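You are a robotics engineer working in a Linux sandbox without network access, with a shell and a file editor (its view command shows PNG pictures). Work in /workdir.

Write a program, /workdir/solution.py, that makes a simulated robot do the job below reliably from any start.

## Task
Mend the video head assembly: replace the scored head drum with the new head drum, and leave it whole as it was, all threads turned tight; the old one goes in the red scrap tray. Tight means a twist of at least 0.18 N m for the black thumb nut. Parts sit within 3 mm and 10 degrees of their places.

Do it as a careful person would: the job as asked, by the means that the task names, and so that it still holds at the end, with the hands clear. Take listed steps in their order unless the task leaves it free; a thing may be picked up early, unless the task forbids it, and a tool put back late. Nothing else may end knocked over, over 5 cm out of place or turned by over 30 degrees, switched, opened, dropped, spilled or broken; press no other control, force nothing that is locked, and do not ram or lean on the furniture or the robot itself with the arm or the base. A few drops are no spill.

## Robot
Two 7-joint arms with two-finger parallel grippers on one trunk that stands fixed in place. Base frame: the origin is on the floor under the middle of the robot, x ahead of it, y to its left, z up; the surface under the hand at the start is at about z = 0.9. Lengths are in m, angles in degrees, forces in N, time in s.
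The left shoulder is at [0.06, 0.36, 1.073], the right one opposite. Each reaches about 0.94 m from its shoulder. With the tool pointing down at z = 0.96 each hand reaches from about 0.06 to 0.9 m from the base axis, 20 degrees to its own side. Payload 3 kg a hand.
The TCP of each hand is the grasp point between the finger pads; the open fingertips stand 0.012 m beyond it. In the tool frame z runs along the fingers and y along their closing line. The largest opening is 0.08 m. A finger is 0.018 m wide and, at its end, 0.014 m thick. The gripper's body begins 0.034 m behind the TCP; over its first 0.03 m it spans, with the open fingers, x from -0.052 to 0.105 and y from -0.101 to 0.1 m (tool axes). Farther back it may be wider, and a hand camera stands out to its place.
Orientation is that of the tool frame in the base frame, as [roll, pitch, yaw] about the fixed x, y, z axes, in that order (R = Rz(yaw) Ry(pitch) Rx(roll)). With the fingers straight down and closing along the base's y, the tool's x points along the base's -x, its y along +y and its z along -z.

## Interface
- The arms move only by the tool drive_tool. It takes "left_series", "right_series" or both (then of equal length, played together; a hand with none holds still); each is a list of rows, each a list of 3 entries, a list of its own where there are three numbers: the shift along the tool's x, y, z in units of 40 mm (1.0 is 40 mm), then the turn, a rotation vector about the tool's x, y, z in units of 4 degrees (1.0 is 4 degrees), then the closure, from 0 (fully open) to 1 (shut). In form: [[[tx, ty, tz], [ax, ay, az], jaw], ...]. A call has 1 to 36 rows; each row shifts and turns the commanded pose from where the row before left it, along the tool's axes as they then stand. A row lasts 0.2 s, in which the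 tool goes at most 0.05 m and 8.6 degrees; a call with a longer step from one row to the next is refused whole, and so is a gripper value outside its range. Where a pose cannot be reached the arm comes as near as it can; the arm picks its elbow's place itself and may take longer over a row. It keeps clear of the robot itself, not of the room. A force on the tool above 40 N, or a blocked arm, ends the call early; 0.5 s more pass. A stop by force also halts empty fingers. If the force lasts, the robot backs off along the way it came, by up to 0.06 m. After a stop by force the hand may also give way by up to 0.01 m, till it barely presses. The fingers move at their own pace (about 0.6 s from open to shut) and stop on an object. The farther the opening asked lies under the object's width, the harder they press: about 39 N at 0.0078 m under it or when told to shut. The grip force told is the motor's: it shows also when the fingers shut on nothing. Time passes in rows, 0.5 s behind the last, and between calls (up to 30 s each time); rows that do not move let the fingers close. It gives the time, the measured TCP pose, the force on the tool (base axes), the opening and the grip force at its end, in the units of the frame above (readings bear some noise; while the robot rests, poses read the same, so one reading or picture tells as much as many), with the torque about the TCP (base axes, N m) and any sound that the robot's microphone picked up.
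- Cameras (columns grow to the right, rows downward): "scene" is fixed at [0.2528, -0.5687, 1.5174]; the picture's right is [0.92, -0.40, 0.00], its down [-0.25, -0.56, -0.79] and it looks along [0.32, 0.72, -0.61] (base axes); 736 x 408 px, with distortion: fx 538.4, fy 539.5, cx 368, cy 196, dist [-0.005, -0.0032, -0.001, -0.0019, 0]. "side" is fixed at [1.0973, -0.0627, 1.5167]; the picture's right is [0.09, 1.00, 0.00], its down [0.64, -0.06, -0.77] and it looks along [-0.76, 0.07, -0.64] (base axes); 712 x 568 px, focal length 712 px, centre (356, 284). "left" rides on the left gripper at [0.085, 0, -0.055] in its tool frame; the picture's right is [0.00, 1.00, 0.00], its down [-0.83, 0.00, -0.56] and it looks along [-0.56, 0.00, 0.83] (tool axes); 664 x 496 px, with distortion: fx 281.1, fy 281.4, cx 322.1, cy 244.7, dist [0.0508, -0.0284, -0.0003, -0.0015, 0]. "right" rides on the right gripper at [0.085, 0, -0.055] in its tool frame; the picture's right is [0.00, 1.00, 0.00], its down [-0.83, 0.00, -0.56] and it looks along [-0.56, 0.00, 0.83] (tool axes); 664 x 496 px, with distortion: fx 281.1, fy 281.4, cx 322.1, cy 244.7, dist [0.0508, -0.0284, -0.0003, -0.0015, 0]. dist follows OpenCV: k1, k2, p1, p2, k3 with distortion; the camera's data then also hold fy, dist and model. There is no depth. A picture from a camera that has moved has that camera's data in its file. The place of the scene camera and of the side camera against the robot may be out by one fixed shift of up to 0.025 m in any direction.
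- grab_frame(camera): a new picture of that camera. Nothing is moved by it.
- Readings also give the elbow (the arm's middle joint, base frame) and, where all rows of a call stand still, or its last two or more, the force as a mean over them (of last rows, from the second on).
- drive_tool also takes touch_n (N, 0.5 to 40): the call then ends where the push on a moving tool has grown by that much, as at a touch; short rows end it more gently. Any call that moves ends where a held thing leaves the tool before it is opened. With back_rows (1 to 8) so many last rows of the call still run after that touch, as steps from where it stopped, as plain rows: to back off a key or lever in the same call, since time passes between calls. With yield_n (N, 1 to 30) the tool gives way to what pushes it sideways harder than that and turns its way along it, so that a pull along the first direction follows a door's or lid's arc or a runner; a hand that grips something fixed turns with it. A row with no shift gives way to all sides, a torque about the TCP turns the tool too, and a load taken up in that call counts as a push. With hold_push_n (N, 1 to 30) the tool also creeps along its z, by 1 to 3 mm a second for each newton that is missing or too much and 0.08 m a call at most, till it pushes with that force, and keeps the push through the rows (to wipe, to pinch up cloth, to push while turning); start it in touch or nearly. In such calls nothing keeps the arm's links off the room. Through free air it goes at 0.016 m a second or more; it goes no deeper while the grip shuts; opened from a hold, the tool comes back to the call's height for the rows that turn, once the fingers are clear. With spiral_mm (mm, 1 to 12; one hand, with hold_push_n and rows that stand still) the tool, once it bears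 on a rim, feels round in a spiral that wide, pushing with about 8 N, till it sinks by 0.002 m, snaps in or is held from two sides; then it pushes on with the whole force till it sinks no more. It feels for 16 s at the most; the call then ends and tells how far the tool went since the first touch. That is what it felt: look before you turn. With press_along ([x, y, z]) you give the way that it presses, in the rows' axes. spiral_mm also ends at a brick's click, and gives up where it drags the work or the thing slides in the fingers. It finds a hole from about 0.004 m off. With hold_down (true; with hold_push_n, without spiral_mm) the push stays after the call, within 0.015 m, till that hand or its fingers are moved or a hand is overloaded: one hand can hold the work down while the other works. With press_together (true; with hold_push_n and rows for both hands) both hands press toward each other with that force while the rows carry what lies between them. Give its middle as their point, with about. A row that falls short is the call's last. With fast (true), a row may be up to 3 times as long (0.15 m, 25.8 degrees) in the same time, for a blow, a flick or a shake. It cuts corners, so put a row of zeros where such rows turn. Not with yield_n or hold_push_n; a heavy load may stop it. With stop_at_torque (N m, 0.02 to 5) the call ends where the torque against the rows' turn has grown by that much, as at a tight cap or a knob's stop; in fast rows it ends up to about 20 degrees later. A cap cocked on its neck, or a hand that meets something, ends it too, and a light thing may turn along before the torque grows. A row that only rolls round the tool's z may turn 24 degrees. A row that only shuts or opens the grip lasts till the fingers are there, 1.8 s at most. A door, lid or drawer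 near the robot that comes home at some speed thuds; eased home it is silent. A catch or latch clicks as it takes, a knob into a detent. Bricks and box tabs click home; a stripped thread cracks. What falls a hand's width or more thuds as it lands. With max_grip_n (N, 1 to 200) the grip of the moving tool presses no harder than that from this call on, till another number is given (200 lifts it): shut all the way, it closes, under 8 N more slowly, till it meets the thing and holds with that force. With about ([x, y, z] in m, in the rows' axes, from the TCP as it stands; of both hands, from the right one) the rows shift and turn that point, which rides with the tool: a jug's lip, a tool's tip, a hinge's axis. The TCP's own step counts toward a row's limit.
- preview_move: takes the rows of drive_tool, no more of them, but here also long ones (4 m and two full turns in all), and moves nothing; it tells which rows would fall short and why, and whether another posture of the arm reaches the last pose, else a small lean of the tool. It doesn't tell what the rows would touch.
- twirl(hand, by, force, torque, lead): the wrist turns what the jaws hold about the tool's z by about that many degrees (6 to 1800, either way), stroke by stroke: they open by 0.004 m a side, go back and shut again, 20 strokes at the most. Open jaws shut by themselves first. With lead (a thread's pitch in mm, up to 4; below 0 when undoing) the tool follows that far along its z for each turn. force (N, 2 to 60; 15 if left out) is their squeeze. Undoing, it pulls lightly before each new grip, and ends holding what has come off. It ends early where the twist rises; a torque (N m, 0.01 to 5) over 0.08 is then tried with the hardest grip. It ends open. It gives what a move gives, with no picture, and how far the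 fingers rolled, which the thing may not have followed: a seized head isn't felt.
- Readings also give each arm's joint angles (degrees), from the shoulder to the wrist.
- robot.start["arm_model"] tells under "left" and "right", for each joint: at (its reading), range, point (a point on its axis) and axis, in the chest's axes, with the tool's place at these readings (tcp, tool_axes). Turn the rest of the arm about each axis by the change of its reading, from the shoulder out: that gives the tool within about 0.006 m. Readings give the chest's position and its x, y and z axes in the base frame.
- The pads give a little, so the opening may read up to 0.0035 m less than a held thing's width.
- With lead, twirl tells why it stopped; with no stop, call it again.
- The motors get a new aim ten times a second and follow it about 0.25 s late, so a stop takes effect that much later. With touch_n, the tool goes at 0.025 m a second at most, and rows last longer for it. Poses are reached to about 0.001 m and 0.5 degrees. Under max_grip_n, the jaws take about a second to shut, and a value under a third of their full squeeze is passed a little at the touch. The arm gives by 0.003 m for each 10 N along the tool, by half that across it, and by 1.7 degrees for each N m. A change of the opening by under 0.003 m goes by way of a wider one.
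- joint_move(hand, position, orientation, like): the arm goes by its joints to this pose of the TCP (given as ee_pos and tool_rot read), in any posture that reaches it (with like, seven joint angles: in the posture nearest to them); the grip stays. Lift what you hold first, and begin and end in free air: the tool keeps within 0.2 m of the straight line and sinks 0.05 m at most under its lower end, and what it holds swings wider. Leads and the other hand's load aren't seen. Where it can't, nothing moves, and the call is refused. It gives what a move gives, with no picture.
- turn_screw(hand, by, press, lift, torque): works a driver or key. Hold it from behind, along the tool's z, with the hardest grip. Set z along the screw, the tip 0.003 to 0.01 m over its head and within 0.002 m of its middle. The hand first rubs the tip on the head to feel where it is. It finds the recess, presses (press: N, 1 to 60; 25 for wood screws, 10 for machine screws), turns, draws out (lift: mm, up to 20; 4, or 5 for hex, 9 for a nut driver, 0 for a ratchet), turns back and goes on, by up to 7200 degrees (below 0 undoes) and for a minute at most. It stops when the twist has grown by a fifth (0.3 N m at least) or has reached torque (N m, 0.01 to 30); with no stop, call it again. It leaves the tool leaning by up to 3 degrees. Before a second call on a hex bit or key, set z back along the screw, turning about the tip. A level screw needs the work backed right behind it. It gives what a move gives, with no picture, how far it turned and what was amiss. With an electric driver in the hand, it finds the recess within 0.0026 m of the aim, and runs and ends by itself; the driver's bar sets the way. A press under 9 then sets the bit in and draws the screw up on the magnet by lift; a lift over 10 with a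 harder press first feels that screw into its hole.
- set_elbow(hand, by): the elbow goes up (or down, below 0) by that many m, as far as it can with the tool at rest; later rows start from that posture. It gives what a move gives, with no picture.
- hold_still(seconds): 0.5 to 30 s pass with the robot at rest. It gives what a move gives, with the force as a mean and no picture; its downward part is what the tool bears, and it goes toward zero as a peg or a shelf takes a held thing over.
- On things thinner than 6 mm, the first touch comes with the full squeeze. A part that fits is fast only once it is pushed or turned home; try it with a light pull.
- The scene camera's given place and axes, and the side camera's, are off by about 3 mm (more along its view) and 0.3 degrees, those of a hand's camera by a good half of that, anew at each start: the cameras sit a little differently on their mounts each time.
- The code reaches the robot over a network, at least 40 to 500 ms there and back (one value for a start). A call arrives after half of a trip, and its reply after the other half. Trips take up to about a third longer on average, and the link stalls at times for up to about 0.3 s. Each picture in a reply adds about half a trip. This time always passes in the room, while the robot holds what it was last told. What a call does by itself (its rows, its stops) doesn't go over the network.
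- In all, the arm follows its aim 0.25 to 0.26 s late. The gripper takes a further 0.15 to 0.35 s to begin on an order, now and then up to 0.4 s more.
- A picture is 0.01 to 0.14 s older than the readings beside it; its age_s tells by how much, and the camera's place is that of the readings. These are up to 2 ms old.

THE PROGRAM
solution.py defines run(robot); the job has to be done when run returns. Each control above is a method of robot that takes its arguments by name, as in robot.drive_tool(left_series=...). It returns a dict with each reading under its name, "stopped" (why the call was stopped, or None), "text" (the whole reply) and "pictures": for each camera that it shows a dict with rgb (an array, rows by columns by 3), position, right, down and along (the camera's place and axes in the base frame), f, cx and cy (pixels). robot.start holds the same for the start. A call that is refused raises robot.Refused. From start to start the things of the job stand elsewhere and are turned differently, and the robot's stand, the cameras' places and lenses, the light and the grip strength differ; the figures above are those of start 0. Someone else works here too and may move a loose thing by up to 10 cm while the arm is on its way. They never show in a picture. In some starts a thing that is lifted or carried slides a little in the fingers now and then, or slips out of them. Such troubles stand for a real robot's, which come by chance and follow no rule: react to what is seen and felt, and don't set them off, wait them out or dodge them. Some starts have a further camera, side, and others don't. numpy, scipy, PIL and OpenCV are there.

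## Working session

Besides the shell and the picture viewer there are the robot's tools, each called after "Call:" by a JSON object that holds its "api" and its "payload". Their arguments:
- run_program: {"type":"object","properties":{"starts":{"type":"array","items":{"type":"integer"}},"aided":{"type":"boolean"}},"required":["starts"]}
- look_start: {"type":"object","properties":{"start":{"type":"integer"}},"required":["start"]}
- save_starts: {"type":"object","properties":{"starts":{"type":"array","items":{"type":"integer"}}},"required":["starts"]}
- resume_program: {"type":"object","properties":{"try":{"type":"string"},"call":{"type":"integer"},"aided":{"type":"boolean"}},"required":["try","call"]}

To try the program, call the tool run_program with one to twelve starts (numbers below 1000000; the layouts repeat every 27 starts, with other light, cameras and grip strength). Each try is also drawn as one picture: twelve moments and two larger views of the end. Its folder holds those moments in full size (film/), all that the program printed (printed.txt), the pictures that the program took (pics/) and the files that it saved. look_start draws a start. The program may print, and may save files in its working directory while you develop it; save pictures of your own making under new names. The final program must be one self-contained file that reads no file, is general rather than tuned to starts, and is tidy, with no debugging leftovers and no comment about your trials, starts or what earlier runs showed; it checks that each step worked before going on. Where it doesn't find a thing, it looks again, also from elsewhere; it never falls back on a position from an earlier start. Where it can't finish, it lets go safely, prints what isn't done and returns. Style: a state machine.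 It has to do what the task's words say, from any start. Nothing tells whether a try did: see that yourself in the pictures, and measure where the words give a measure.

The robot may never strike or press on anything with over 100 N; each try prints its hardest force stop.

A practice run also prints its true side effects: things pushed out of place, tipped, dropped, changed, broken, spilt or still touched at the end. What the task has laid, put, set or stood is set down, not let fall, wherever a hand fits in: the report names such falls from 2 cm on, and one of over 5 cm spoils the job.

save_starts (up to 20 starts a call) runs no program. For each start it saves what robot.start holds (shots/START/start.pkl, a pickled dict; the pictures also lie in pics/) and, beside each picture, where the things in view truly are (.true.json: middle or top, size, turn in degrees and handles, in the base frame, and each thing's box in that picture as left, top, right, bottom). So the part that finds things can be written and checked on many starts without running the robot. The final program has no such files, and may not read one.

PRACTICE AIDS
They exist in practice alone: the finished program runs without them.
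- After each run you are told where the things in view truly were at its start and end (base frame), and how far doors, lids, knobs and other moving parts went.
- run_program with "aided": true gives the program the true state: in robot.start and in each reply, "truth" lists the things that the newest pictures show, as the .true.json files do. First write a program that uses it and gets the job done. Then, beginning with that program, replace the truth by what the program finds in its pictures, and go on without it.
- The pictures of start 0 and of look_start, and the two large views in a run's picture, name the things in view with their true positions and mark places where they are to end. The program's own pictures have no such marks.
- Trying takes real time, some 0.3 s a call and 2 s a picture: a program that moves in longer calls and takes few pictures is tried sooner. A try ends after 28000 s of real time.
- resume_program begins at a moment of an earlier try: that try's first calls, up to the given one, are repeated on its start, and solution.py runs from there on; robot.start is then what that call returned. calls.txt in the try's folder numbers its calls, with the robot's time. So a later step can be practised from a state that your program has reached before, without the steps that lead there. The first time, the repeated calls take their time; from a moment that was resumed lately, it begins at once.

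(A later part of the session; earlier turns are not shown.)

```bash
cd /workdir && cat src/e_job.py
```

```text
# -------------------------------------------------------------------------------- the job

GRASP = 0.0155              # the TCP's height over the foot of a part that it holds
HOVER = 0.045               # how far over its goal the hand stops to look
OVERVIEW = BENCH + 0.145    # the TCP's height for looking at the stand or the tray
TRAY_FLOOR = 0.004
PITCH = 1.25                # of the spindle's thread, in mm
TIGHT = 0.25                # N m that the thumb nut must bear; well over the 0.18 asked
NUT_RISE = 0.0075           # how far over its seat the nut meets the thread
TILTS = (0, 5, -5, 10, -10, 15, -15, 20, -20, 25, -25)
SLIDES = [Pose(np.array([x, 0, z]), Rotation.from_euler("y", lean, degrees=True).as_matrix())
          for x, z, lean in product((0, -0.006, 0.006), (0, -0.005, 0.005), (0, -12, 12, -24, 24))]
RELAY = 3.0                 # the cost of putting a part down to take it anew
ATTEMPTS = 8                # for one step; four times as many for the whole job
SURVEY = [[(0.56, 0.16, 1.15, 0), (0.70, 0.16, 1.13, 0)],
          [(0.72, 0.26, 1.12, -80), (0.62, 0.40, 1.14, 0)],
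          [(0.50, 0.20, 1.14, 40), (0.72, 0.16, 1.14, 80)]]


class Unfinished(Exception):
    """The job cannot be carried on."""


@dataclass
class Stance:
    """A pose of one tool, with the cost that ranks it."""
    arm: Arm
    position: np.ndarray
    yaw: float
    tilt: float
    cost: float = 0.0

    @property
    def pose(self):
        return Pose(self.position, tool_rotation(self.yaw, self.tilt))


class Repair:
    """The state machine. Each state is a method that returns the next state."""

    def __init__(self, robot):
        self.robot = robot
        readings = dict(robot.start)
        self.arms = [Arm(robot, name, readings) for name in SIDE]
        self.arm = None
        self.room = Room()
        things = make_things()
        self.things = list(things.values())
        self.stand, self.tray = things["stand"], things["tray"]
        self.old, self.new = things["old"], things["new"]
        self.flywheel, self.nut, self.brush = things["flywheel"], things["nut"], things["brush"]
        self.steps = [(self.brush, "bench"), (self.nut, "bench"), (self.flywheel, "bench"),
                      (self.old, "tray"), (self.new, "stand"), (self.flywheel, "stand"),
                      (self.nut, "stand"), (self.brush, "stand")]
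        self.setbacks = 0       # in the present step
        self.spare = 4 * ATTEMPTS
        self.misfits = 0        # with the present grasp
        self.shunned = []       # stances at which the hand met something
        self.refitted = []      # parts that were taken off again as they looked wrong

    def run(self):
        state = self.survey
        while state:
            try:
                state = state()
            except (Setback, self.robot.Refused) as setback:
                print(f"Trying again: {setback}")
                self.setbacks, self.spare = self.setbacks + 1, self.spare - 1
                state = self.choose if self.setbacks < ATTEMPTS and self.spare else self.give_up
            except Unfinished as reason:
                print(f"Stopping: {reason}")
                state = self.give_up

    @property
    def part(self):
        return self.steps[0][0]

    @property
    def goal(self):
        return self.steps[0][1]

    # States

    def survey(self):
        """Looks over the bench with both hands until stand, tray and new drum are found."""
        wanted = [self.stand, self.tray, self.new]
        for stops in SURVEY:
            views = [view for stop in stops for view in self.look_with_both(*stop)]
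            for thing in [thing for thing in wanted if thing.pose is None]:
                pose = search(thing, self.model(thing), views, BENCH, (0.7, 0), 0.45,
                              lambda pose: self.vacant(pose, thing))
                if pose:
                    self.put(thing, self.keyed(thing, pose, views) or pose)
                    self.room.forget(thing)
            if all(thing.pose for thing in wanted):
                self.room.find_edge(self.stand.pose.position)
                return self.choose
        raise Unfinished("not found: " + ", ".join(t.name for t in wanted if t.pose is None))

    def choose(self):
        """Picks what the first open step needs next."""
        if not all(thing.pose for thing in self.things):
            return self.survey
        if any(thing.place == "lost" for thing in self.things):
            return self.find
        if not self.steps:
            return self.inspect
        if self.part.place == self.goal:
            self.steps.pop(0)
            self.setbacks, self.shunned = 0, []
            return self.choose
        if self.part.place == "stand":
            return self.take_off
        if self.part.place != "hand":
            return self.pick_up
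        if self.goal == "bench":
            return self.park
        if self.misfits > 1 or not self.delivery(self.part, self.arm, self.arm.hold):
            return self.regrasp
        return self.scrap if self.goal == "tray" else self.install

    def find(self):
        """Searches from above and from several sides for what is not where it was."""
        thing = next(thing for thing in self.things if thing.place == "lost")
        last = thing.pose.position
        holding = [arm for arm in self.arms if arm.part]
        arm = self.use(holding[0] if holding else self.nearest_arm(last))
        if not arm.part:
            arm.open(WIDE)
        for height, shift in ((1.06, 0), (1.13, 0), (1.13, 0.18), (1.13, -0.18)):
            views = []
            for turn in (0, -90, 90):
                views.append(self.look_at(last + [0, shift, 0], turn, height))
                if self.spot(thing, views, last, 0.35):
                    return self.choose
        raise Unfinished(f"the {thing.name} is not to be found")

    def take_off(self):
        """Takes the topmost part off the stand."""
        part = self.part
        arm = self.seize(part, self.stand)
        if part is self.nut:
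            self.unscrew()
        clear = BENCH + SPINDLE_TOP + GRASP + 0.012
        if arm.rise(clear, step=0.004, touch_n=15):
            self.let_go("stand")
            raise Setback(f"the {part.name} does not come off")
        return self.choose

    def pick_up(self):
        """Lifts the part from where it lies."""
        arm = self.seize(self.part, self.part)
        arm.rise(arm.position[2] + HOVER)
        return self.choose

    def park(self):
        """Sets the held part down on a free stretch of the bench."""
        part, stance = self.arm.part, self.parking()
        self.travel(stance, HOVER)
        if self.has_slid(self.look()):
            stance = self.parking()
            self.travel(stance, HOVER)
        self.set_down(stance, BENCH, "bench")
        self.locate(part, self.look())
        return self.choose

    def regrasp(self):
        """Sets down a part that cannot get to its goal as it is held."""
        self.park()
        raise Setback(f"the {self.part.name} needs another grasp")

    def scrap(self):
        """Sets the old drum down in the middle of the tray."""
        arm = self.arm
        self.travel(self.delivery(self.old, arm, arm.hold), HOVER)
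        self.set_down(self.aim(self.tray), BENCH + TRAY_FLOOR, "tray")
        self.locate(self.old, self.look())
        return self.choose

    def install(self):
        """Puts the held part on its spindle or post and makes it fast."""
        part, arm = self.part, self.arm
        entry = SPINDLE_TOP - part.seat[2]
        self.travel(self.delivery(part, arm, arm.hold), entry + 0.03)
        stance = self.aim(self.stand)
        try:
            self.thread_on(stance, entry)
        except Setback:
            self.misfits += 1
            if arm.part:
                arm.rise(stance.position[2] + entry + 0.012, step=0.004)
            raise
        fast = part is not self.nut or self.screw_on(stance)
        self.let_go("stand")
        if not fast:
            self.steps.insert(0, (part, "bench"))
            raise Setback("the thumb nut does not turn home")
        return self.confirm

    def confirm(self):
        """Checks by sight that the part sits at its place, and has it refitted once if not."""
        part = self.part
        for turn in (None, -90, 90):
            view = self.look_at(self.stand.pose.position, turn, OVERVIEW) if turn else self.look()
            self.locate(self.stand, view)
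            if self.sits_on_stand(part, view):
                return self.choose
        if part in self.refitted:
            print(f"The {part.name} was felt to be at its seat, but could not be seen there.")
            return self.choose
        self.refitted.append(part)
        self.steps.insert(0, (part, "bench"))
        raise Setback(f"the {part.name} does not look seated")

    def inspect(self):
        """Makes sure that the old drum still lies in the tray, and takes the hands away."""
        self.use(self.nearest_arm(self.tray.pose.position)).open(WIDE)
        view = self.look_at(self.tray.pose.position, 0, OVERVIEW)
        self.locate(self.tray, view)
        self.locate(self.old, view)
        if self.level_at(self.old.pose.position)[0] != "tray":
            self.old.place = "bench"
            self.steps.append((self.old, "tray"))
            raise Setback("the scored drum is not in the tray")
        self.rest(self.arm)
        print("Done: the new drum is in, the nut is tight and the scored drum lies in the tray.")
        return None

    def give_up(self):
        """Puts down what is held, takes the hands away and tells what is left to do."""
        self.steps.insert(0, (None, "bench"))
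        for _ in range(3):
            try:
                if self.arm and self.arm.part:
                    self.park()
                for arm in self.arms:
                    self.rest(arm)
                break
            except (Setback, Unfinished, self.robot.Refused) as reason:
                print(f"While withdrawing: {reason}")
        left = [f"{part.name} to the {goal}" for part, goal in self.steps[1:]]
        print("Not done: " + (", ".join(left) or "the last check"))
        return None

    # What is where

    def model(self, thing):
        """The shapes of a thing; those of the stand with all that sits on it."""
        riders = [part for part in self.things if part.place == "stand" and thing is self.stand]
        return thing.shapes + [shape.raised(part.seat[2], part.seat[0])
                               for part in riders for shape in part.shapes]

    def seat(self, part):
        return self.stand.pose.carrying(Pose.upright(part.seat))

    def put(self, thing, pose):
        thing.pose = pose
        if thing is self.stand:
            for part in self.things:
                if part.place == "stand":
                    part.pose = self.seat(part)

    def standing(self, *apart):
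        return [thing for thing in self.things
                if thing.pose and thing.place not in ("hand", "lost") and thing not in apart]

    def vacant(self, pose, thing):
        """Whether a pose is over the bench and no other known part has that place."""
        return pose.position[0] > self.room.edge and not any(
            other.width and span(other.pose.position - pose.position) < 0.4 * other.width
            for other in self.standing(thing) if other.place != "stand")

    def keyed(self, thing, pose, views):
        """The pose with the yaw that matters for fitting the thing; None if that is not seen."""
        return hole_turn(pose, views) if thing is self.new else pose

    def locate(self, thing, view):
        """Finds a thing in a fresh view; a setback if it is not close to where it was."""
        before = thing.pose
        match = fit(self.model(thing), before, [view])
        if match.share > PLAIN or not self.spot(thing, [view], before.position, 0.15):
            if match.share < CONVINCING:
                thing.place = "lost"
                raise Setback(f"the {thing.name} is not where it was")
            self.put(thing, self.keyed(thing, match.pose, [view])
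                     or Pose.upright(match.pose.position, before.yaw))
        if span(thing.pose.position - before.position) > 0.012:
            raise Setback(f"the {thing.name} has moved")

    def level_at(self, point):
        """Whether a point is over the tray or the bench, and the height of what bears there."""
        if self.tray.pose and self.tray.shapes[0].covers(self.tray.pose.to_own(point)):
            return "tray", BENCH + TRAY_FLOOR
        return "bench", BENCH

    def spot(self, thing, views, centre, radius):
        """Searches views for a thing and notes its place; tells whether it was found."""
        if thing.place == "lost" and self.seat_is_open(thing) and any(
                self.sits_on_stand(thing, views[-1], raised) for raised in (0, 0.004, 0.008)):
            if self.goal == "stand":
                self.steps.insert(0, (thing, "bench"))
            thing.place, thing.pose = "stand", self.seat(thing)
            return True
        pose = search(thing, self.model(thing), views, BENCH, centre, radius,
                      lambda pose: self.vacant(pose, thing))
        if pose is None:
            return False
        thing.place, level = self.level_at(pose.position) if thing.seat else ("bench", BENCH)
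        if level > BENCH:
            pose = fit(thing.shapes, Pose(np.r_[pose.position[:2], level], pose.rotation), views).pose
        self.put(thing, self.keyed(thing, pose, views) or pose)
        return True

    def seat_is_open(self, thing):
        return thing.seat and not any(part.place == "stand" and part.seat[2] >= thing.seat[2]
                                      for part in self.things)

    def sits_on_stand(self, part, view, raised=0.0):
        seat = self.seat(part)
        seat.position[2] += raised
        match = fit(part.shapes, seat, [view], RAISED)
        return (match.share > CONVINCING
                and np.linalg.norm(match.pose.position - seat.position) < 0.003
                and (part is not self.brush or abs(wrap(match.pose.yaw - seat.yaw)) < 6))

    def has_slid(self, view):
        """Measures how the part lies in the fingers, and takes note if that has changed."""
        arm, part = self.arm, self.arm.part
        between = [View(view.picture, arm.mount, arm.opening + 0.014)]
        best = steady = fit(part.shapes, part.pose, between, RAISED, reaches=(4, 3, 2))
        if steady.share < 0.55:
            best = max((fit(part.shapes, arm.pose.carrying(slide.carrying(arm.hold)), between, FREE)
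                        for slide in SLIDES), key=lambda match: match.found)
        slid = best.share > PLAIN and best.found > 1.4 * steady.found
        if slid:
            part.pose = best.pose
        if part is self.new and best.share > PLAIN:
            part.pose = hole_turn(best.pose, between) or part.pose
< truncated lines 339-410 >
...st

    def grasps(self, part):
        """The ways to take a part where it is, the cheapest first."""
        crowding = crowding_of(self.room.heights(self.standing(part)))
        turns = np.arange(-360, 361, 180 if part is self.brush else 10)
        upright = part is self.nut and "stand" in (part.place, self.goal)
        yaws, tilts = (grid.ravel() for grid in
                       np.meshgrid(part.pose.yaw + turns, TILTS[:1] if upright else TILTS))
        position = part.pose.position + GRASP * UP
        mounted = part.place == "stand"
        hover = SPINDLE_TOP - part.seat[2] + 0.005 if mounted else HOVER
        stances = []
        for arm in self.arms:
            cost = self.rank(arm, position, yaws, tilts, hand_points(self.clearance(part)),
                             crowding, hover)
            cost += 0.002 * np.abs(yaws - arm.yaw) if arm is self.arm else 1.0
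            cost += 0.1 * np.abs(tilts) * mounted
            stances += [Stance(arm, position, *pose) for pose in zip(yaws, tilts, cost)
                        if np.isfinite(pose[2])]
        return sorted(stances, key=lambda stance: stance.cost)

    def grasp_for(self, part):
        """The best grasp, counting in whether the part gets to its goal with it."""
        stances = self.grasps(part)
        if not stances:
            raise Unfinished(f"the {part.name} is out of reach")
        if self.goal == "bench":
            return stances[0]
        best, least = stances[0], stances[0].cost + RELAY + self.ease_of_goal(part)
        crowding = self.crowding_at_goal(part)
        for stance in stances:
            if stance.cost > least:
                break
            end = self.delivery(part, stance.arm, part.pose.relative(stance.pose), crowding)
            if end and stance.cost + end.cost < least:
                best, least = stance, stance.cost + end.cost
        return best

    def ease_of_goal(self, part):
        """The least cost at which any hand could deliver a part that it holds well."""
        crowding = self.crowding_at_goal(part)
        holds = [Pose.upright([0, 0, 0]).relative(Pose(GRASP * UP, tool_rotation(yaw, tilt)))
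                 for yaw in (0, 180) for tilt in TILTS[:1 if part is self.nut else 7]]
        ends = [self.delivery(part, arm, hold, crowding) for arm in self.arms for hold in holds]
        if not any(ends):
            raise Unfinished(f"the {self.goal} is out of reach")
        return min(end.cost for end in ends if end)

    def crowding_at_goal(self, part):
        return crowding_of(self.room.heights(self.standing(part, self.tray)))

    def stances_for(self, hold, foot, headings):
        """Positions, yaws and tilts of the tool that stand a held part upright at a point."""
        up = hold.rotation[:, 2]
        tilt = np.degrees(np.arctan2(-up[0], -up[2]))
        ahead = heading(tool_rotation(0, tilt) @ hold.rotation[:, 0])
        yaws = np.asarray(headings, float) - ahead
        tilts = np.full(len(yaws), tilt)
        return foot - tool_rotation(yaws, tilts) @ hold.position, yaws, tilts

    def delivery(self, part, arm, hold, crowding=None):
        """The best stance that brings a part held in this way to its goal, or None."""
        if self.goal == "tray":
            foot, hover = self.tray.pose.position + TRAY_FLOOR * UP, HOVER
            level = heading(tool_rotation(0) @ hold.rotation[:, 0])
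            headings = self.tray.pose.yaw + level + np.arange(-495, 496, 90)
        else:
            foot, hover = self.seat(part).position, SPINDLE_TOP - part.seat[2] + 0.005
            step = 360 if part in (self.new, self.brush) else 10
            headings = self.stand.pose.yaw + np.arange(-360, 361, step)
        positions, yaws, tilts = self.stances_for(hold, foot, headings)
        cost = self.rank(arm, positions, yaws, tilts, hand_points(self.clearance(part)),
                         crowding or self.crowding_at_goal(part), hover)
        cost += 0.4 * np.abs(tilts) * (self.goal == "stand" and part is not self.brush)
        if part is self.flywheel:
            cost += 0.5 * (np.abs(wrap(headings - self.stand.pose.yaw)) > 1)
        if part is self.nut and (abs(tilts[0]) > 3 or span(hold.position) > 0.002):
            return None
        order = cost + 0.002 * np.abs(yaws - arm.yaw)
        best = order.argmin()
        if cost[best] > (np.inf if self.goal == "tray" else 8) or not np.isfinite(cost[best]):
            return None
        return Stance(arm, positions[best], yaws[best], tilts[best], cost[best])

    def parking(self):
        """The stance that sets the held part down at the best free spot."""
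        arm, part = self.arm, self.arm.part
        heights = self.room.heights(self.standing())
        spots = self.room.ground[::4, ::4].reshape(-1, 3)
        space = [Room.at(cv2.distanceTransform(np.uint8(heights <= level), cv2.DIST_L2, 5), spots)
                 * Room.CELL for level in (0, 0.04)]
        target = self.tray if self.goal == "tray" else self.stand
        taker = self.nearest_arm(target.pose.position)
        far = np.maximum(span(spots - taker.shoulder), span(spots - arm.shoulder))
        cost = (30 * np.maximum(0.07 + part.width / 2 - space[0], 0)
                + 15 * np.maximum(0.12 - space[1], 0) + 60 * np.maximum(far - 0.75, 0)
                + 20 * np.maximum(self.room.edge + 0.08 - spots[:, 0], 0)
                + 3 * span(spots - target.pose.position))
        cost[(space[0] < part.width / 2 + 0.01) | (spots[:, 0] < self.room.edge + 0.04)] = np.inf
        crowding = crowding_of(heights)
        points = np.vstack([hand_points(self.clearance(part)), arm.hold.to_base(underside(part))])
        stances = []
        for k in np.argsort(cost)[:40]:
            positions, yaws, tilts = self.stances_for(
                arm.hold, spots[k], part.pose.yaw + np.arange(-360, 361, 15))
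            total = (cost[k] + self.rank(arm, positions, yaws, tilts, points, crowding, HOVER)
                     + 0.004 * np.abs(yaws - arm.yaw))
            best = total.argmin()
            stances.append(Stance(arm, positions[best], yaws[best], tilts[best], total[best]))
        best = min(stances, key=lambda stance: stance.cost)
        if not np.isfinite(best.cost):
            raise Unfinished(f"there is no room for the {part.name}")
        return best

    # Moving

    def use(self, arm):
        """Makes an arm the working one, with the other out of its way."""
        for other in self.arms:
            if other is not arm:
                self.rest(other)
        self.arm, arm.resting = arm, False
        return arm

    def rest(self, arm):
        if not arm.resting:
            arm.rise(BENCH + 0.17, step=0.03)
            arm.move(np.array([0.42, 0.48 * arm.side, 1.09]), 0, 0)
            arm.resting = True

    def travel(self, stance, hover=0.0):
        """Goes to a point over a stance, as low over everything on the way as is safe."""
        arm = stance.arm
        start = np.r_[arm.position, arm.yaw, arm.tilt]
        end = np.r_[stance.position + hover * UP, stance.yaw, stance.tilt]
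        count = int(max(span(end - start) / 0.02, span(end[3:] - start[3:]) / ROW_TURN)) + 2
        way = np.linspace(start, end, count)
        points = hand_points(arm.opening)
        if arm.part:
            points = np.vstack([points, arm.hold.to_base(underside(arm.part))])
        points = points @ tool_rotation(way[:, 3], way[:, 4]).transpose(0, 2, 1)
        roof = Room.widened(self.room.heights(self.standing()), 0.028, 0.018)
        needed = BENCH + np.max(Room.at(roof, points + way[:, None, :3]) - points[..., 2], axis=1)
        needed = np.maximum(needed, BENCH + GRASP + HOVER)
        needed[[0, -1]] = np.maximum(needed[[0, -1]], way[[0, -1], 2])
        needed = np.maximum(needed, np.maximum(np.r_[needed[1:], 0], np.r_[0, needed[:-1]]))
        way[:, 2] = np.minimum(np.maximum.accumulate(needed),
                               np.maximum.accumulate(needed[::-1])[::-1])
        way[:, 2] = np.maximum(way[:, 2], min(start[2], end[2]))
        arm.rise(way[0, 2], step=0.03)
        poses = [(arm.within_reach(pose[:3], *pose[3:]), *pose[3:]) for pose in way[1:]]
        if arm.drive(arm.rows(poses)):
            raise Setback(f"the {arm.name} hand met something on its way")
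        goal = arm.within_reach(end[:3], stance.yaw, stance.tilt)
        if np.linalg.norm(arm.position - goal) > 0.004:
            arm.move(goal, stance.yaw, stance.tilt, step=0.02)

    # Handling

    def seize(self, part, landmark):
        """Closes the fingers on a part, guided by fresh views of the landmark."""
        stance = self.grasp_for(part)
        arm = self.use(stance.arm)
        if not arm.calibrated:
            arm.open(WIDE)
            self.calibrate()
            return self.seize(part, landmark)
        arm.open(self.clearance(part))
        self.travel(stance, max(HOVER, BENCH + 0.135 - stance.position[2])
                    if landmark is self.stand else HOVER)
        before = part.pose
        self.locate(landmark, self.look())
        turn = wrap(part.pose.yaw - before.yaw) if part in (self.brush, self.new) else 0
        if abs(turn) > 12:
            raise Setback(f"the {part.name} has turned")
        stance = replace(stance, position=part.pose.position + GRASP * UP, yaw=stance.yaw + turn)
        self.approach(stance)
        if landmark is part:
            try:
                self.locate(part, self.look())
            except Setback:
                arm.rise(stance.position[2] + HOVER)
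                raise
        arm.settle(part.pose.position + GRASP * UP, stance.yaw, stance.tilt)
        arm.shut()
        if abs(arm.opening - part.width + 0.001) > 0.004:
            arm.open(self.clearance(part))
            arm.rise(stance.position[2] + HOVER)
            part.place = "lost"
            raise Setback(f"the fingers did not close on the {part.name}")
        self.note_hold(part)
        return arm

    def note_hold(self, part):
        arm = self.arm
        arm.part, arm.hold, part.place = part, part.pose.relative(arm.pose), "hand"
        arm.hold.position[1] = 0
        self.misfits = 0

    def approach(self, stance):
        """Comes straight down to a stance, ready to stop at a touch."""
        arm = stance.arm
        above = np.r_[stance.position[:2], min(arm.position[2], stance.position[2] + 0.035)]
        arm.move(arm.within_reach(above, stance.yaw, stance.tilt), stance.yaw, stance.tilt, step=0.015)
        if arm.move(stance.position, stance.yaw, stance.tilt, step=0.005, touch_n=5):
            self.shunned.append(stance)
            arm.rise(stance.position[2] + HOVER)
            raise Setback(f"the {arm.name} hand met something on its way down")

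    def set_down(self, stance, level, place):
        """Lowers the held part until it bears on what is at this level, and lets go."""
        arm, part = self.arm, self.arm.part
        arm.settle(np.r_[stance.position[:2], arm.position[2]], stance.yaw, stance.tilt, 0.002)
        touched = arm.move(stance.position + 0.008 * UP, step=0.005, touch_n=4)
        touched = touched or arm.move(stance.position - 0.008 * UP, step=0.002, touch_n=3)
        if not touched or part.pose.position[2] > level + 0.006 + 0.002 * self.setbacks:
            self.shunned.append(stance)
            arm.rise(stance.position[2] + HOVER)
            raise Setback(f"the {part.name} does not come to rest there")
        part.pose = Pose.upright(np.r_[part.pose.position[:2], level], part.pose.yaw)
        self.let_go(place)

    def let_go(self, place):
        arm, part = self.arm, self.arm.part or self.part
        arm.open(part.width + 0.012)
        part.place = place
        if place == "stand":
            part.pose = self.seat(part)
        arm.rise(BENCH + 0.135 if place == "stand" else arm.position[2] + HOVER, step=0.012)

    def thread_on(self, stance, entry):
        """Lowers the held part over its spindle or post, feeling for the hole if need be."""
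        arm, part = self.arm, self.part

        def gap():
            return arm.position[2] - stance.position[2]

        arm.settle(stance.position + (entry + 0.004) * UP, stance.yaw, stance.tilt)
        arm.move(stance.position + (entry - 0.006) * UP, step=0.002, touch_n=3)
        if gap() > entry - 0.003:
            arm.press(8 if part is self.brush else 5, spiral_mm=min(4 + 2 * self.setbacks, 8))
        if gap() > entry - 0.003:
            raise Setback(f"the {part.name} does not find its hole")
        arm.sink(12 if part is self.brush else 6)
        for turn in (8, -8, 16, -16, 24, -24) if part is self.new else ():
            if gap() > 0.003:
                rows = arm.rows([(arm.position, arm.yaw + (stance.yaw + turn - arm.yaw) * k / 8,
                                  arm.tilt) for k in range(1, 9)])
                arm.press(4, rows, stop_at_torque=0.1)
        if abs(gap() - NUT_RISE * (part is self.nut)) > 0.003:
            raise Setback(f"the {part.name} does not go down to its seat")

    def twirl(self, by, **options):
        arm = self.arm
        arm.part = None
        stopped = arm.call("twirl", hand=arm.name, by=float(by), lead=float(np.sign(by) * PITCH),
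                           force=HARD_GRIP, **options)
        arm.jaw = 1 - arm.opening / WIDE
        return stopped or ""

    def unscrew(self):
        """Turns the nut until it is off its thread and in the fingers."""
        arm, nut = self.arm, self.nut
        hold, nut.place = arm.hold, "stand"
        for _ in range(4):
            if "come off" in self.twirl(-1080):
                arm.shut()
                arm.hold = Pose(hold.position * UP, hold.rotation)
                arm.part, nut.place = nut, "hand"
                return
        self.let_go("stand")
        raise Setback("the thumb nut does not come off its thread")

    def screw_on(self, stance):
        """Turns the nut down; tells whether it ends at its seat and tight."""
        arm = self.arm
        self.nut.place = "stand"
        for _ in range(5):
            height = arm.position[2]
            stopped = self.twirl(1080, torque=0.2)
            if (stopped or arm.position[2] > height - 0.0015) and self.tighten(stance):
                return arm.position[2] - stance.position[2] < 0.004
        return False

    def tighten(self, stance):
        """Turns the nut on in small steps; tells whether it bears the twist at a standstill."""
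        arm = self.arm
        place = arm.position
        arm.open(self.nut.width + 0.014)
        arm.move(place, stance.yaw + 30, 0)
        arm.settle(place, stance.yaw + 30, 0)
        arm.shut(HARD_GRIP)
        for _ in range(30):
            arm.drive([[[0, 0, 0], [0, 0, 0.5], 1.0]] + arm.still(2))
            twist = arm.reading("ft_torque")[2]
            if twist > TIGHT:
                print(f"The thumb nut bears {twist:.2f} N m.")
                return True
        return False


def run(robot):
    Repair(robot).run()
```

```bash
cd /workdir && sed -n 335,412p src/e_job.py
```

```text
        if slid:
            part.pose = best.pose
        if part is self.new and best.share > PLAIN:
            part.pose = hole_turn(best.pose, between) or part.pose
        arm.hold = part.pose.relative(arm.pose)
        return slid

    def aim(self, landmark):
        """The stance for delivering the held part, from a fresh view of it and its goal."""
        view = self.look()
        self.has_slid(view)
        self.locate(landmark, view)
        stance = self.delivery(self.part, self.arm, self.arm.hold)
        if not stance or np.hypot(stance.yaw - self.arm.yaw, 2 * (stance.tilt - self.arm.tilt)) > 25:
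            raise Setback(f"the {self.part.name} needs another approach")
        return stance

    # Looking

    def look(self):
        view = self.arm.look()
        self.room.carve(view)
        return view

    def look_with_both(self, x, y, z, yaw):
        rows = [arm.rows([(np.array([x, y * arm.side, z]), yaw * arm.side, 0)]) for arm in self.arms]
        count = max(map(len, rows))
        for first in range(0, count, 36):
            self.arms[0].call("drive_tool", **{
                f"{arm.name}_series": (own + arm.still(count - len(own)))[first:first + 36]
                for arm, own in zip(self.arms, rows)})
        views = [arm.look() for arm in self.arms]
        for arm, view in zip(self.arms, views):
            arm.resting = False
            self.room.carve(view)
        return views

    def look_at(self, point, turn, height):
        """A view from over a point, with the tool turned against the arm's direction."""
        arm = self.arm
        self.travel(Stance(arm, np.r_[point[:2], height], arm.bearing(point) + turn * arm.side, 0))
        return self.look()

    def calibrate(self):
        """Finds how the camera sits on the hand, from views of the stand from three sides."""
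        arm, stand = self.arm, self.stand
        views = [self.look_at(stand.pose.position, turn, OVERVIEW) for turn in (90, 0, -90)]
        self.locate(stand, views[1])
        match = fit(self.model(stand), stand.pose, views, calibrate=True)
        if match.share < CONVINCING:
            raise Setback("the views of the stand do not agree")
        arm.mount[:], arm.calibrated = match.mount, True
        self.put(stand, match.pose)

    # Planning

    def nearest_arm(self, point):
        return min(self.arms, key=lambda arm: span(point - arm.shoulder))

    def clearance(self, part):
        """How wide the fingers open to take or leave a part."""
        return part.width + 0.018

    def rank(self, arm, positions, yaws, tilts, points, crowding, hover):
        """The costs of tool poses: how crowded, how strained and how tilted they are."""
        positions = np.broadcast_to(positions, (len(yaws), 3))
        cost = np.maximum(arm.strain(positions, yaws, tilts),
                          arm.strain(positions + hover * UP, yaws, tilts)) + 0.1 * np.abs(tilts)
        for stance in self.shunned:
            cost += 5 * ((span(positions - stance.position) < 0.02) & (stance.arm is arm)
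                         & (np.hypot(yaws - stance.yaw, tilts - stance.tilt) < 20))
        able = np.flatnonzero(np.isfinite(cost))
        if len(able):
            rotations = tool_rotation(yaws[able], tilts[able])
            cost[able] += crowding(points @ rotations.transpose(0, 2, 1) + positions[able, None])
        return cost

    def grasps(self, part):
```

```bash
cd /workdir && cat src/d_arm.py src/c_room.py
```

```text
# ------------------------------------------------------------------------------- the arms

WIDE = 0.08                 # the largest opening
REACH = 0.717               # from the shoulder to the wrist
WRIST_TURN = (-195, 105)    # the left tool's yaw against the arm's direction; right mirrored
GRIP, HARD_GRIP = 30, 50
ROW_SHIFT, ROW_TURN = 0.04, 7.5


class Setback(Exception):
    """A step went wrong in a way that another attempt may put right."""


def tool_rotation(yaw, tilt=0.0):
    """Fingers down; the camera looks toward yaw, and the fingers lean that way by tilt."""
    angles = np.stack(np.broadcast_arrays(yaw, np.negative(tilt)), axis=-1)
    return Rotation.from_euler("ZY", angles, degrees=True).as_matrix() * [-1, 1, -1]


class Arm:
    def __init__(self, robot, name, readings):
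        self.robot, self.name = robot, name
        self.readings = readings            # shared by both arms
        self.side = SIDE[name]
        self.shoulder = np.array([0.06, 0.36 * self.side, 1.073])
        self.mount = np.zeros(6)
        self.calibrated = self.resting = False
        self.jaw = 0.0
        self.part = self.hold = None        # what it holds, and how, in the tool's frame

    def reading(self, key):
        return np.array(self.readings[f"{self.name}_{key}"], float)

    @property
    def position(self):
        return self.reading("ee_pos")

    @property
    def pose(self):
        rotation = Rotation.from_euler("xyz", self.reading("tool_rot"), degrees=True)
        return Pose(self.position, rotation.as_matrix())

    @property
    def yaw(self):
        """The tool's yaw, counted on past a half turn as the last joint has it."""
        rough = self.bearing(self.position) + self.side * self.reading("joint angles")[6]
        return rough + wrap(heading(self.pose.rotation[:, 1]) - 90 - rough)

    @property
    def tilt(self):
        return np.degrees(np.arctan2(-self.pose.rotation[2, 0], -self.pose.rotation[2, 2]))

    @property
    def opening(self):
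        return float(self.reading("gripper_width"))

    def bearing(self, position):
        return heading(position - self.shoulder)

    def stretch(self, position, yaw, tilt):
        """How far from the shoulder the wrist has to be for this pose of the tool."""
        along = tool_rotation(yaw, tilt)[..., 2]
        flange = position - 0.207 * along - self.shoulder
        depth = np.sum(flange * along, axis=-1)
        return np.hypot(depth, np.linalg.norm(flange - depth[..., None] * along, axis=-1) - 0.088)

    def strain(self, position, yaw, tilt):
        """A cost that rises near the limits of reach and wrist, and is infinite beyond."""
        stretch = self.stretch(position, yaw, tilt)
        turn = self.side * (yaw - self.bearing(position))
        spare = np.minimum(turn - WRIST_TURN[0], WRIST_TURN[1] - turn)
        cost = np.maximum(stretch - REACH + 0.025, 0) * 80 + np.maximum(30 - spare, 0) * 0.01
        return np.where((stretch < REACH) & (spare > 0), cost, np.inf)

    def within_reach(self, position, yaw, tilt):
        """The position, drawn toward the shoulder as far as is needed to reach it."""
        inward = (self.shoulder - position) * [1, 1, 0]
        options = position + np.outer(np.arange(0, 0.3, 0.002), inward / span(inward))
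        return options[np.argmax(self.stretch(options, yaw, tilt) < REACH)]

    def call(self, control, **arguments):
        """Runs a control, takes its readings and makes sure that a held part is still held."""
        reply = getattr(self.robot, control)(**arguments)
        self.readings.update(reply)
        if self.part and "held thing" in (reply["stopped"] or ""):
            self.readings.update(self.robot.hold_still(seconds=1.0))
        if self.part:
            self.part.pose = self.pose.carrying(self.hold)
            if self.opening < self.part.width - 0.008:
                part, self.part = self.part, None
                part.place = "lost"
                raise Setback(f"the {part.name} slipped out of the fingers")
        return reply["stopped"]

    def rows(self, way, step=ROW_SHIFT):
        """Rows that lead from the present pose through (position, yaw, tilt) waypoints."""
        rows, rotation = [], self.pose.rotation
        last = np.r_[self.position, self.yaw, self.tilt]
        for position, yaw, tilt in way:
            change = np.r_[position, yaw, tilt] - last
            count = int(max(np.linalg.norm(change[:3]) / step, span(change[3:]) / ROW_TURN)) + 1
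            for _ in range(count):
                last = last + change / count
                turn = Rotation.from_matrix(rotation.T @ tool_rotation(*last[3:]))
                turn = turn.as_rotvec(degrees=True)
                turn *= min(1, 8.4 / max(np.linalg.norm(turn), 1e-9))
                rows.append([(change[:3] @ rotation / count / 0.04).tolist(), (turn / 4).tolist(),
                             self.jaw])
                rotation = rotation @ Rotation.from_rotvec(turn, degrees=True).as_matrix()
        return rows

    def still(self, count):
        return [[[0, 0, 0], [0, 0, 0], self.jaw]] * count

    def drive(self, rows, **options):
        """Plays rows; gives the reason if they were stopped."""
        for first in range(0, len(rows), 36):
            series = {f"{self.name}_series": rows[first:first + 36]}
            stopped = self.call("drive_tool", **series, **options)
            if stopped:
                return stopped
        return None

    def move(self, position, yaw=None, tilt=None, step=ROW_SHIFT, **options):
        yaw, tilt = self.yaw if yaw is None else yaw, self.tilt if tilt is None else tilt
        return self.drive(self.rows([(position, yaw, tilt)], step), **options)

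    def settle(self, position, yaw, tilt, tolerance=0.0006):
        """Moves to a pose close by and corrects until the tool stands there."""
        for _ in range(4):
            if (np.linalg.norm(self.position - position) < tolerance
                    and np.hypot(self.yaw - yaw, self.tilt - tilt) < 0.6):
                return
            self.move(position, yaw, tilt, step=0.015)
        if np.linalg.norm(self.position - position) > 0.003:
            raise Setback(f"the {self.name} hand does not get to its place")

    def rise(self, height, step=0.015, **options):
        """Goes straight up to a height, if it is below that."""
        if self.position[2] < height - 0.002:
            above = self.within_reach(np.r_[self.position[:2], height], self.yaw, self.tilt)
            return self.move(above, step=step, **options)
        return None

    def press(self, force, rows=None, **options):
        """Pushes straight down with a set force."""
        if abs(self.tilt) > 2:
            options["press_along"] = (-UP @ self.pose.rotation).tolist()
        return self.drive(rows or self.still(10), hold_push_n=force, **options)

    def sink(self, force):
        """Pushes down until the tool goes no deeper."""
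        for _ in range(6):
            height = self.position[2]
            self.press(force)
            if height - self.position[2] < 0.0007:
                return

    def open(self, opening):
        self.part = None
        self.jaw = float(np.clip(1 - opening / WIDE, 0, 1))
        if abs(self.opening - min(opening, WIDE)) > 0.003:
            self.drive(self.still(1))

    def shut(self, force=GRIP):
        self.jaw = 1.0
        self.drive(self.still(1), max_grip_n=force)

    def look(self):
        picture = self.robot.grab_frame(camera=self.name)["pictures"][self.name]
        load = (self.part.shapes, self.part.pose) if self.part else None
        return View(picture, self.mount, self.opening, load)


# ---------------------------------------------------------------------- room for the hand

def box_points(xs, ys, zs, step=0.008):
    """Points on the underside and the two x faces of a box in the tool's frame."""
    axes = [np.linspace(a, b, int(np.ceil((b - a) / step)) + 1) for a, b in (xs, ys, zs)]
    points = np.stack(np.meshgrid(*axes, indexing="ij"), axis=-1)
    return np.vstack([face.reshape(-1, 3) for face in (points[0], points[-1], points[:, :, -1])])


PALM = np.vstack([box_points((-0.024, 0.024), (-0.103, 0.103), (-0.058, -0.034)),
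                  box_points((-0.032, 0.032), (-0.103, 0.103), (-0.1, -0.06), 0.015),
                  box_points((-0.054, -0.03), (-0.017, 0.017), (-0.085, -0.04)),
                  box_points((0.03, 0.075), (-0.006, 0.006), (-0.07, -0.06)),
                  box_points((0.072, 0.112), (-0.014, 0.014), (-0.08, -0.044))])
FINGER = np.vstack([box_points((-0.009, 0.009), (0, 0.015), (-0.004, 0.012), 0.005),
                    box_points((-0.01, 0.01), (0.008, 0.022), (-0.016, -0.01), 0.005),
                    box_points((-0.011, 0.011), (0.014, 0.028), (-0.034, -0.02), 0.005)])


def hand_points(opening):
    finger = FINGER + [0, opening / 2, 0]
    return np.vstack([PALM, finger, finger * [1, -1, 1]])


def underside(thing):
    """Points along the foot of a thing, in its own frame."""
    rim = np.vstack([shape.outline(0.005)[0] for shape in thing.shapes])
    return np.c_[rim, np.full(len(rim), 0.002)]


class Room:
    """How high things may stand on the bench: space is free where wood shows through it."""

    CELL = 0.004
    XS, YS = np.arange(0.3, 1.1, CELL), np.arange(-0.8, 0.8, CELL)
    LEVELS = np.arange(0, 0.11, 0.012)

    def __init__(self):
        self.ground = plane(self.XS, self.YS, BENCH)
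        self.free = np.zeros((len(self.LEVELS),) + self.ground.shape[:2], bool)
        self.seen, self.bare = np.zeros((2,) + self.ground.shape[:2])
        self.edge = self.XS[0]

    def carve(self, view):
        wood = view.like_wood(view.rgb, 0.06, 0.09)
        low = wood | view.hued(RED, 40) | view.hued(CLOTH, 13)
        wood, low = (cv2.erode(np.uint8(mask), np.ones((5, 5))) > 0 for mask in (wood, low))
        for level, free in zip(self.LEVELS, self.free):
            free[~free] = view.shows(self.ground[~free] + level * UP, low if level > 0.02 else wood)
        self.seen += view.shows(self.ground)
        self.bare += view.shows(self.ground, wood)

    def find_edge(self, inside):
        """Follows the wood from a point on the bench back to the bench's front edge."""
        share = self.bare.sum(axis=1) / np.maximum(self.seen.sum(axis=1), 1)
        front = self.XS <= inside[0]
        self.edge = self.XS[front & (share < 0.25 * share[front].max())].max(initial=self.XS[0])
        self.edge = min(self.edge, inside[0] - 0.04)
        self.free[:, self.XS < self.edge + 0.02] = True

    def forget(self, thing):
        """Takes a thing out of the fixed surroundings; its model stands in for it."""
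        self.free[:, thing.shapes[0].covers(thing.pose.to_own(self.ground), 0.02)] = True

    def heights(self, things):
        heights = np.where(self.free.any(axis=0), self.LEVELS[self.free.argmax(axis=0)], 0.11)
        for thing in things:
            near = span(self.ground - thing.pose.position) < 0.1
            own, local = thing.pose.to_own(self.ground[near]), heights[near]
            for shape in thing.shapes:
                top = thing.pose.position[2] + shape.high - BENCH
                local = np.maximum(local, top * shape.covers(own, 0.001))
            heights[near] = local
        return heights.astype(np.float32)

    @classmethod
    def widened(cls, heights, margin, lift=0.0):
        size = 2 * round(margin / cls.CELL) + 1
        wide = cv2.dilate(heights, cv2.getStructuringElement(cv2.MORPH_ELLIPSE, (size, size)))
        return wide + lift * (wide > 0)

    @classmethod
    def at(cls, grid, points):
        cells = np.round((points[..., :2] - [cls.XS[0], cls.YS[0]]) / cls.CELL).astype(int)
        cells = np.clip(cells, 0, np.array(grid.shape) - 1)
        return grid[cells[..., 0], cells[..., 1]]


def crowding_of(heights):
    """A measure of how closely points come to what stands on the bench; 1 for each hit."""
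    hit, close = Room.widened(heights, 0.004), Room.widened(heights, 0.016, 0.005)

    def crowding(points):
        height = np.maximum(points[..., 2] - BENCH, 0)
        return np.sum((height < Room.at(hit, points)) + 0.02 * (height < Room.at(close, points)), -1)
    return crowding
```

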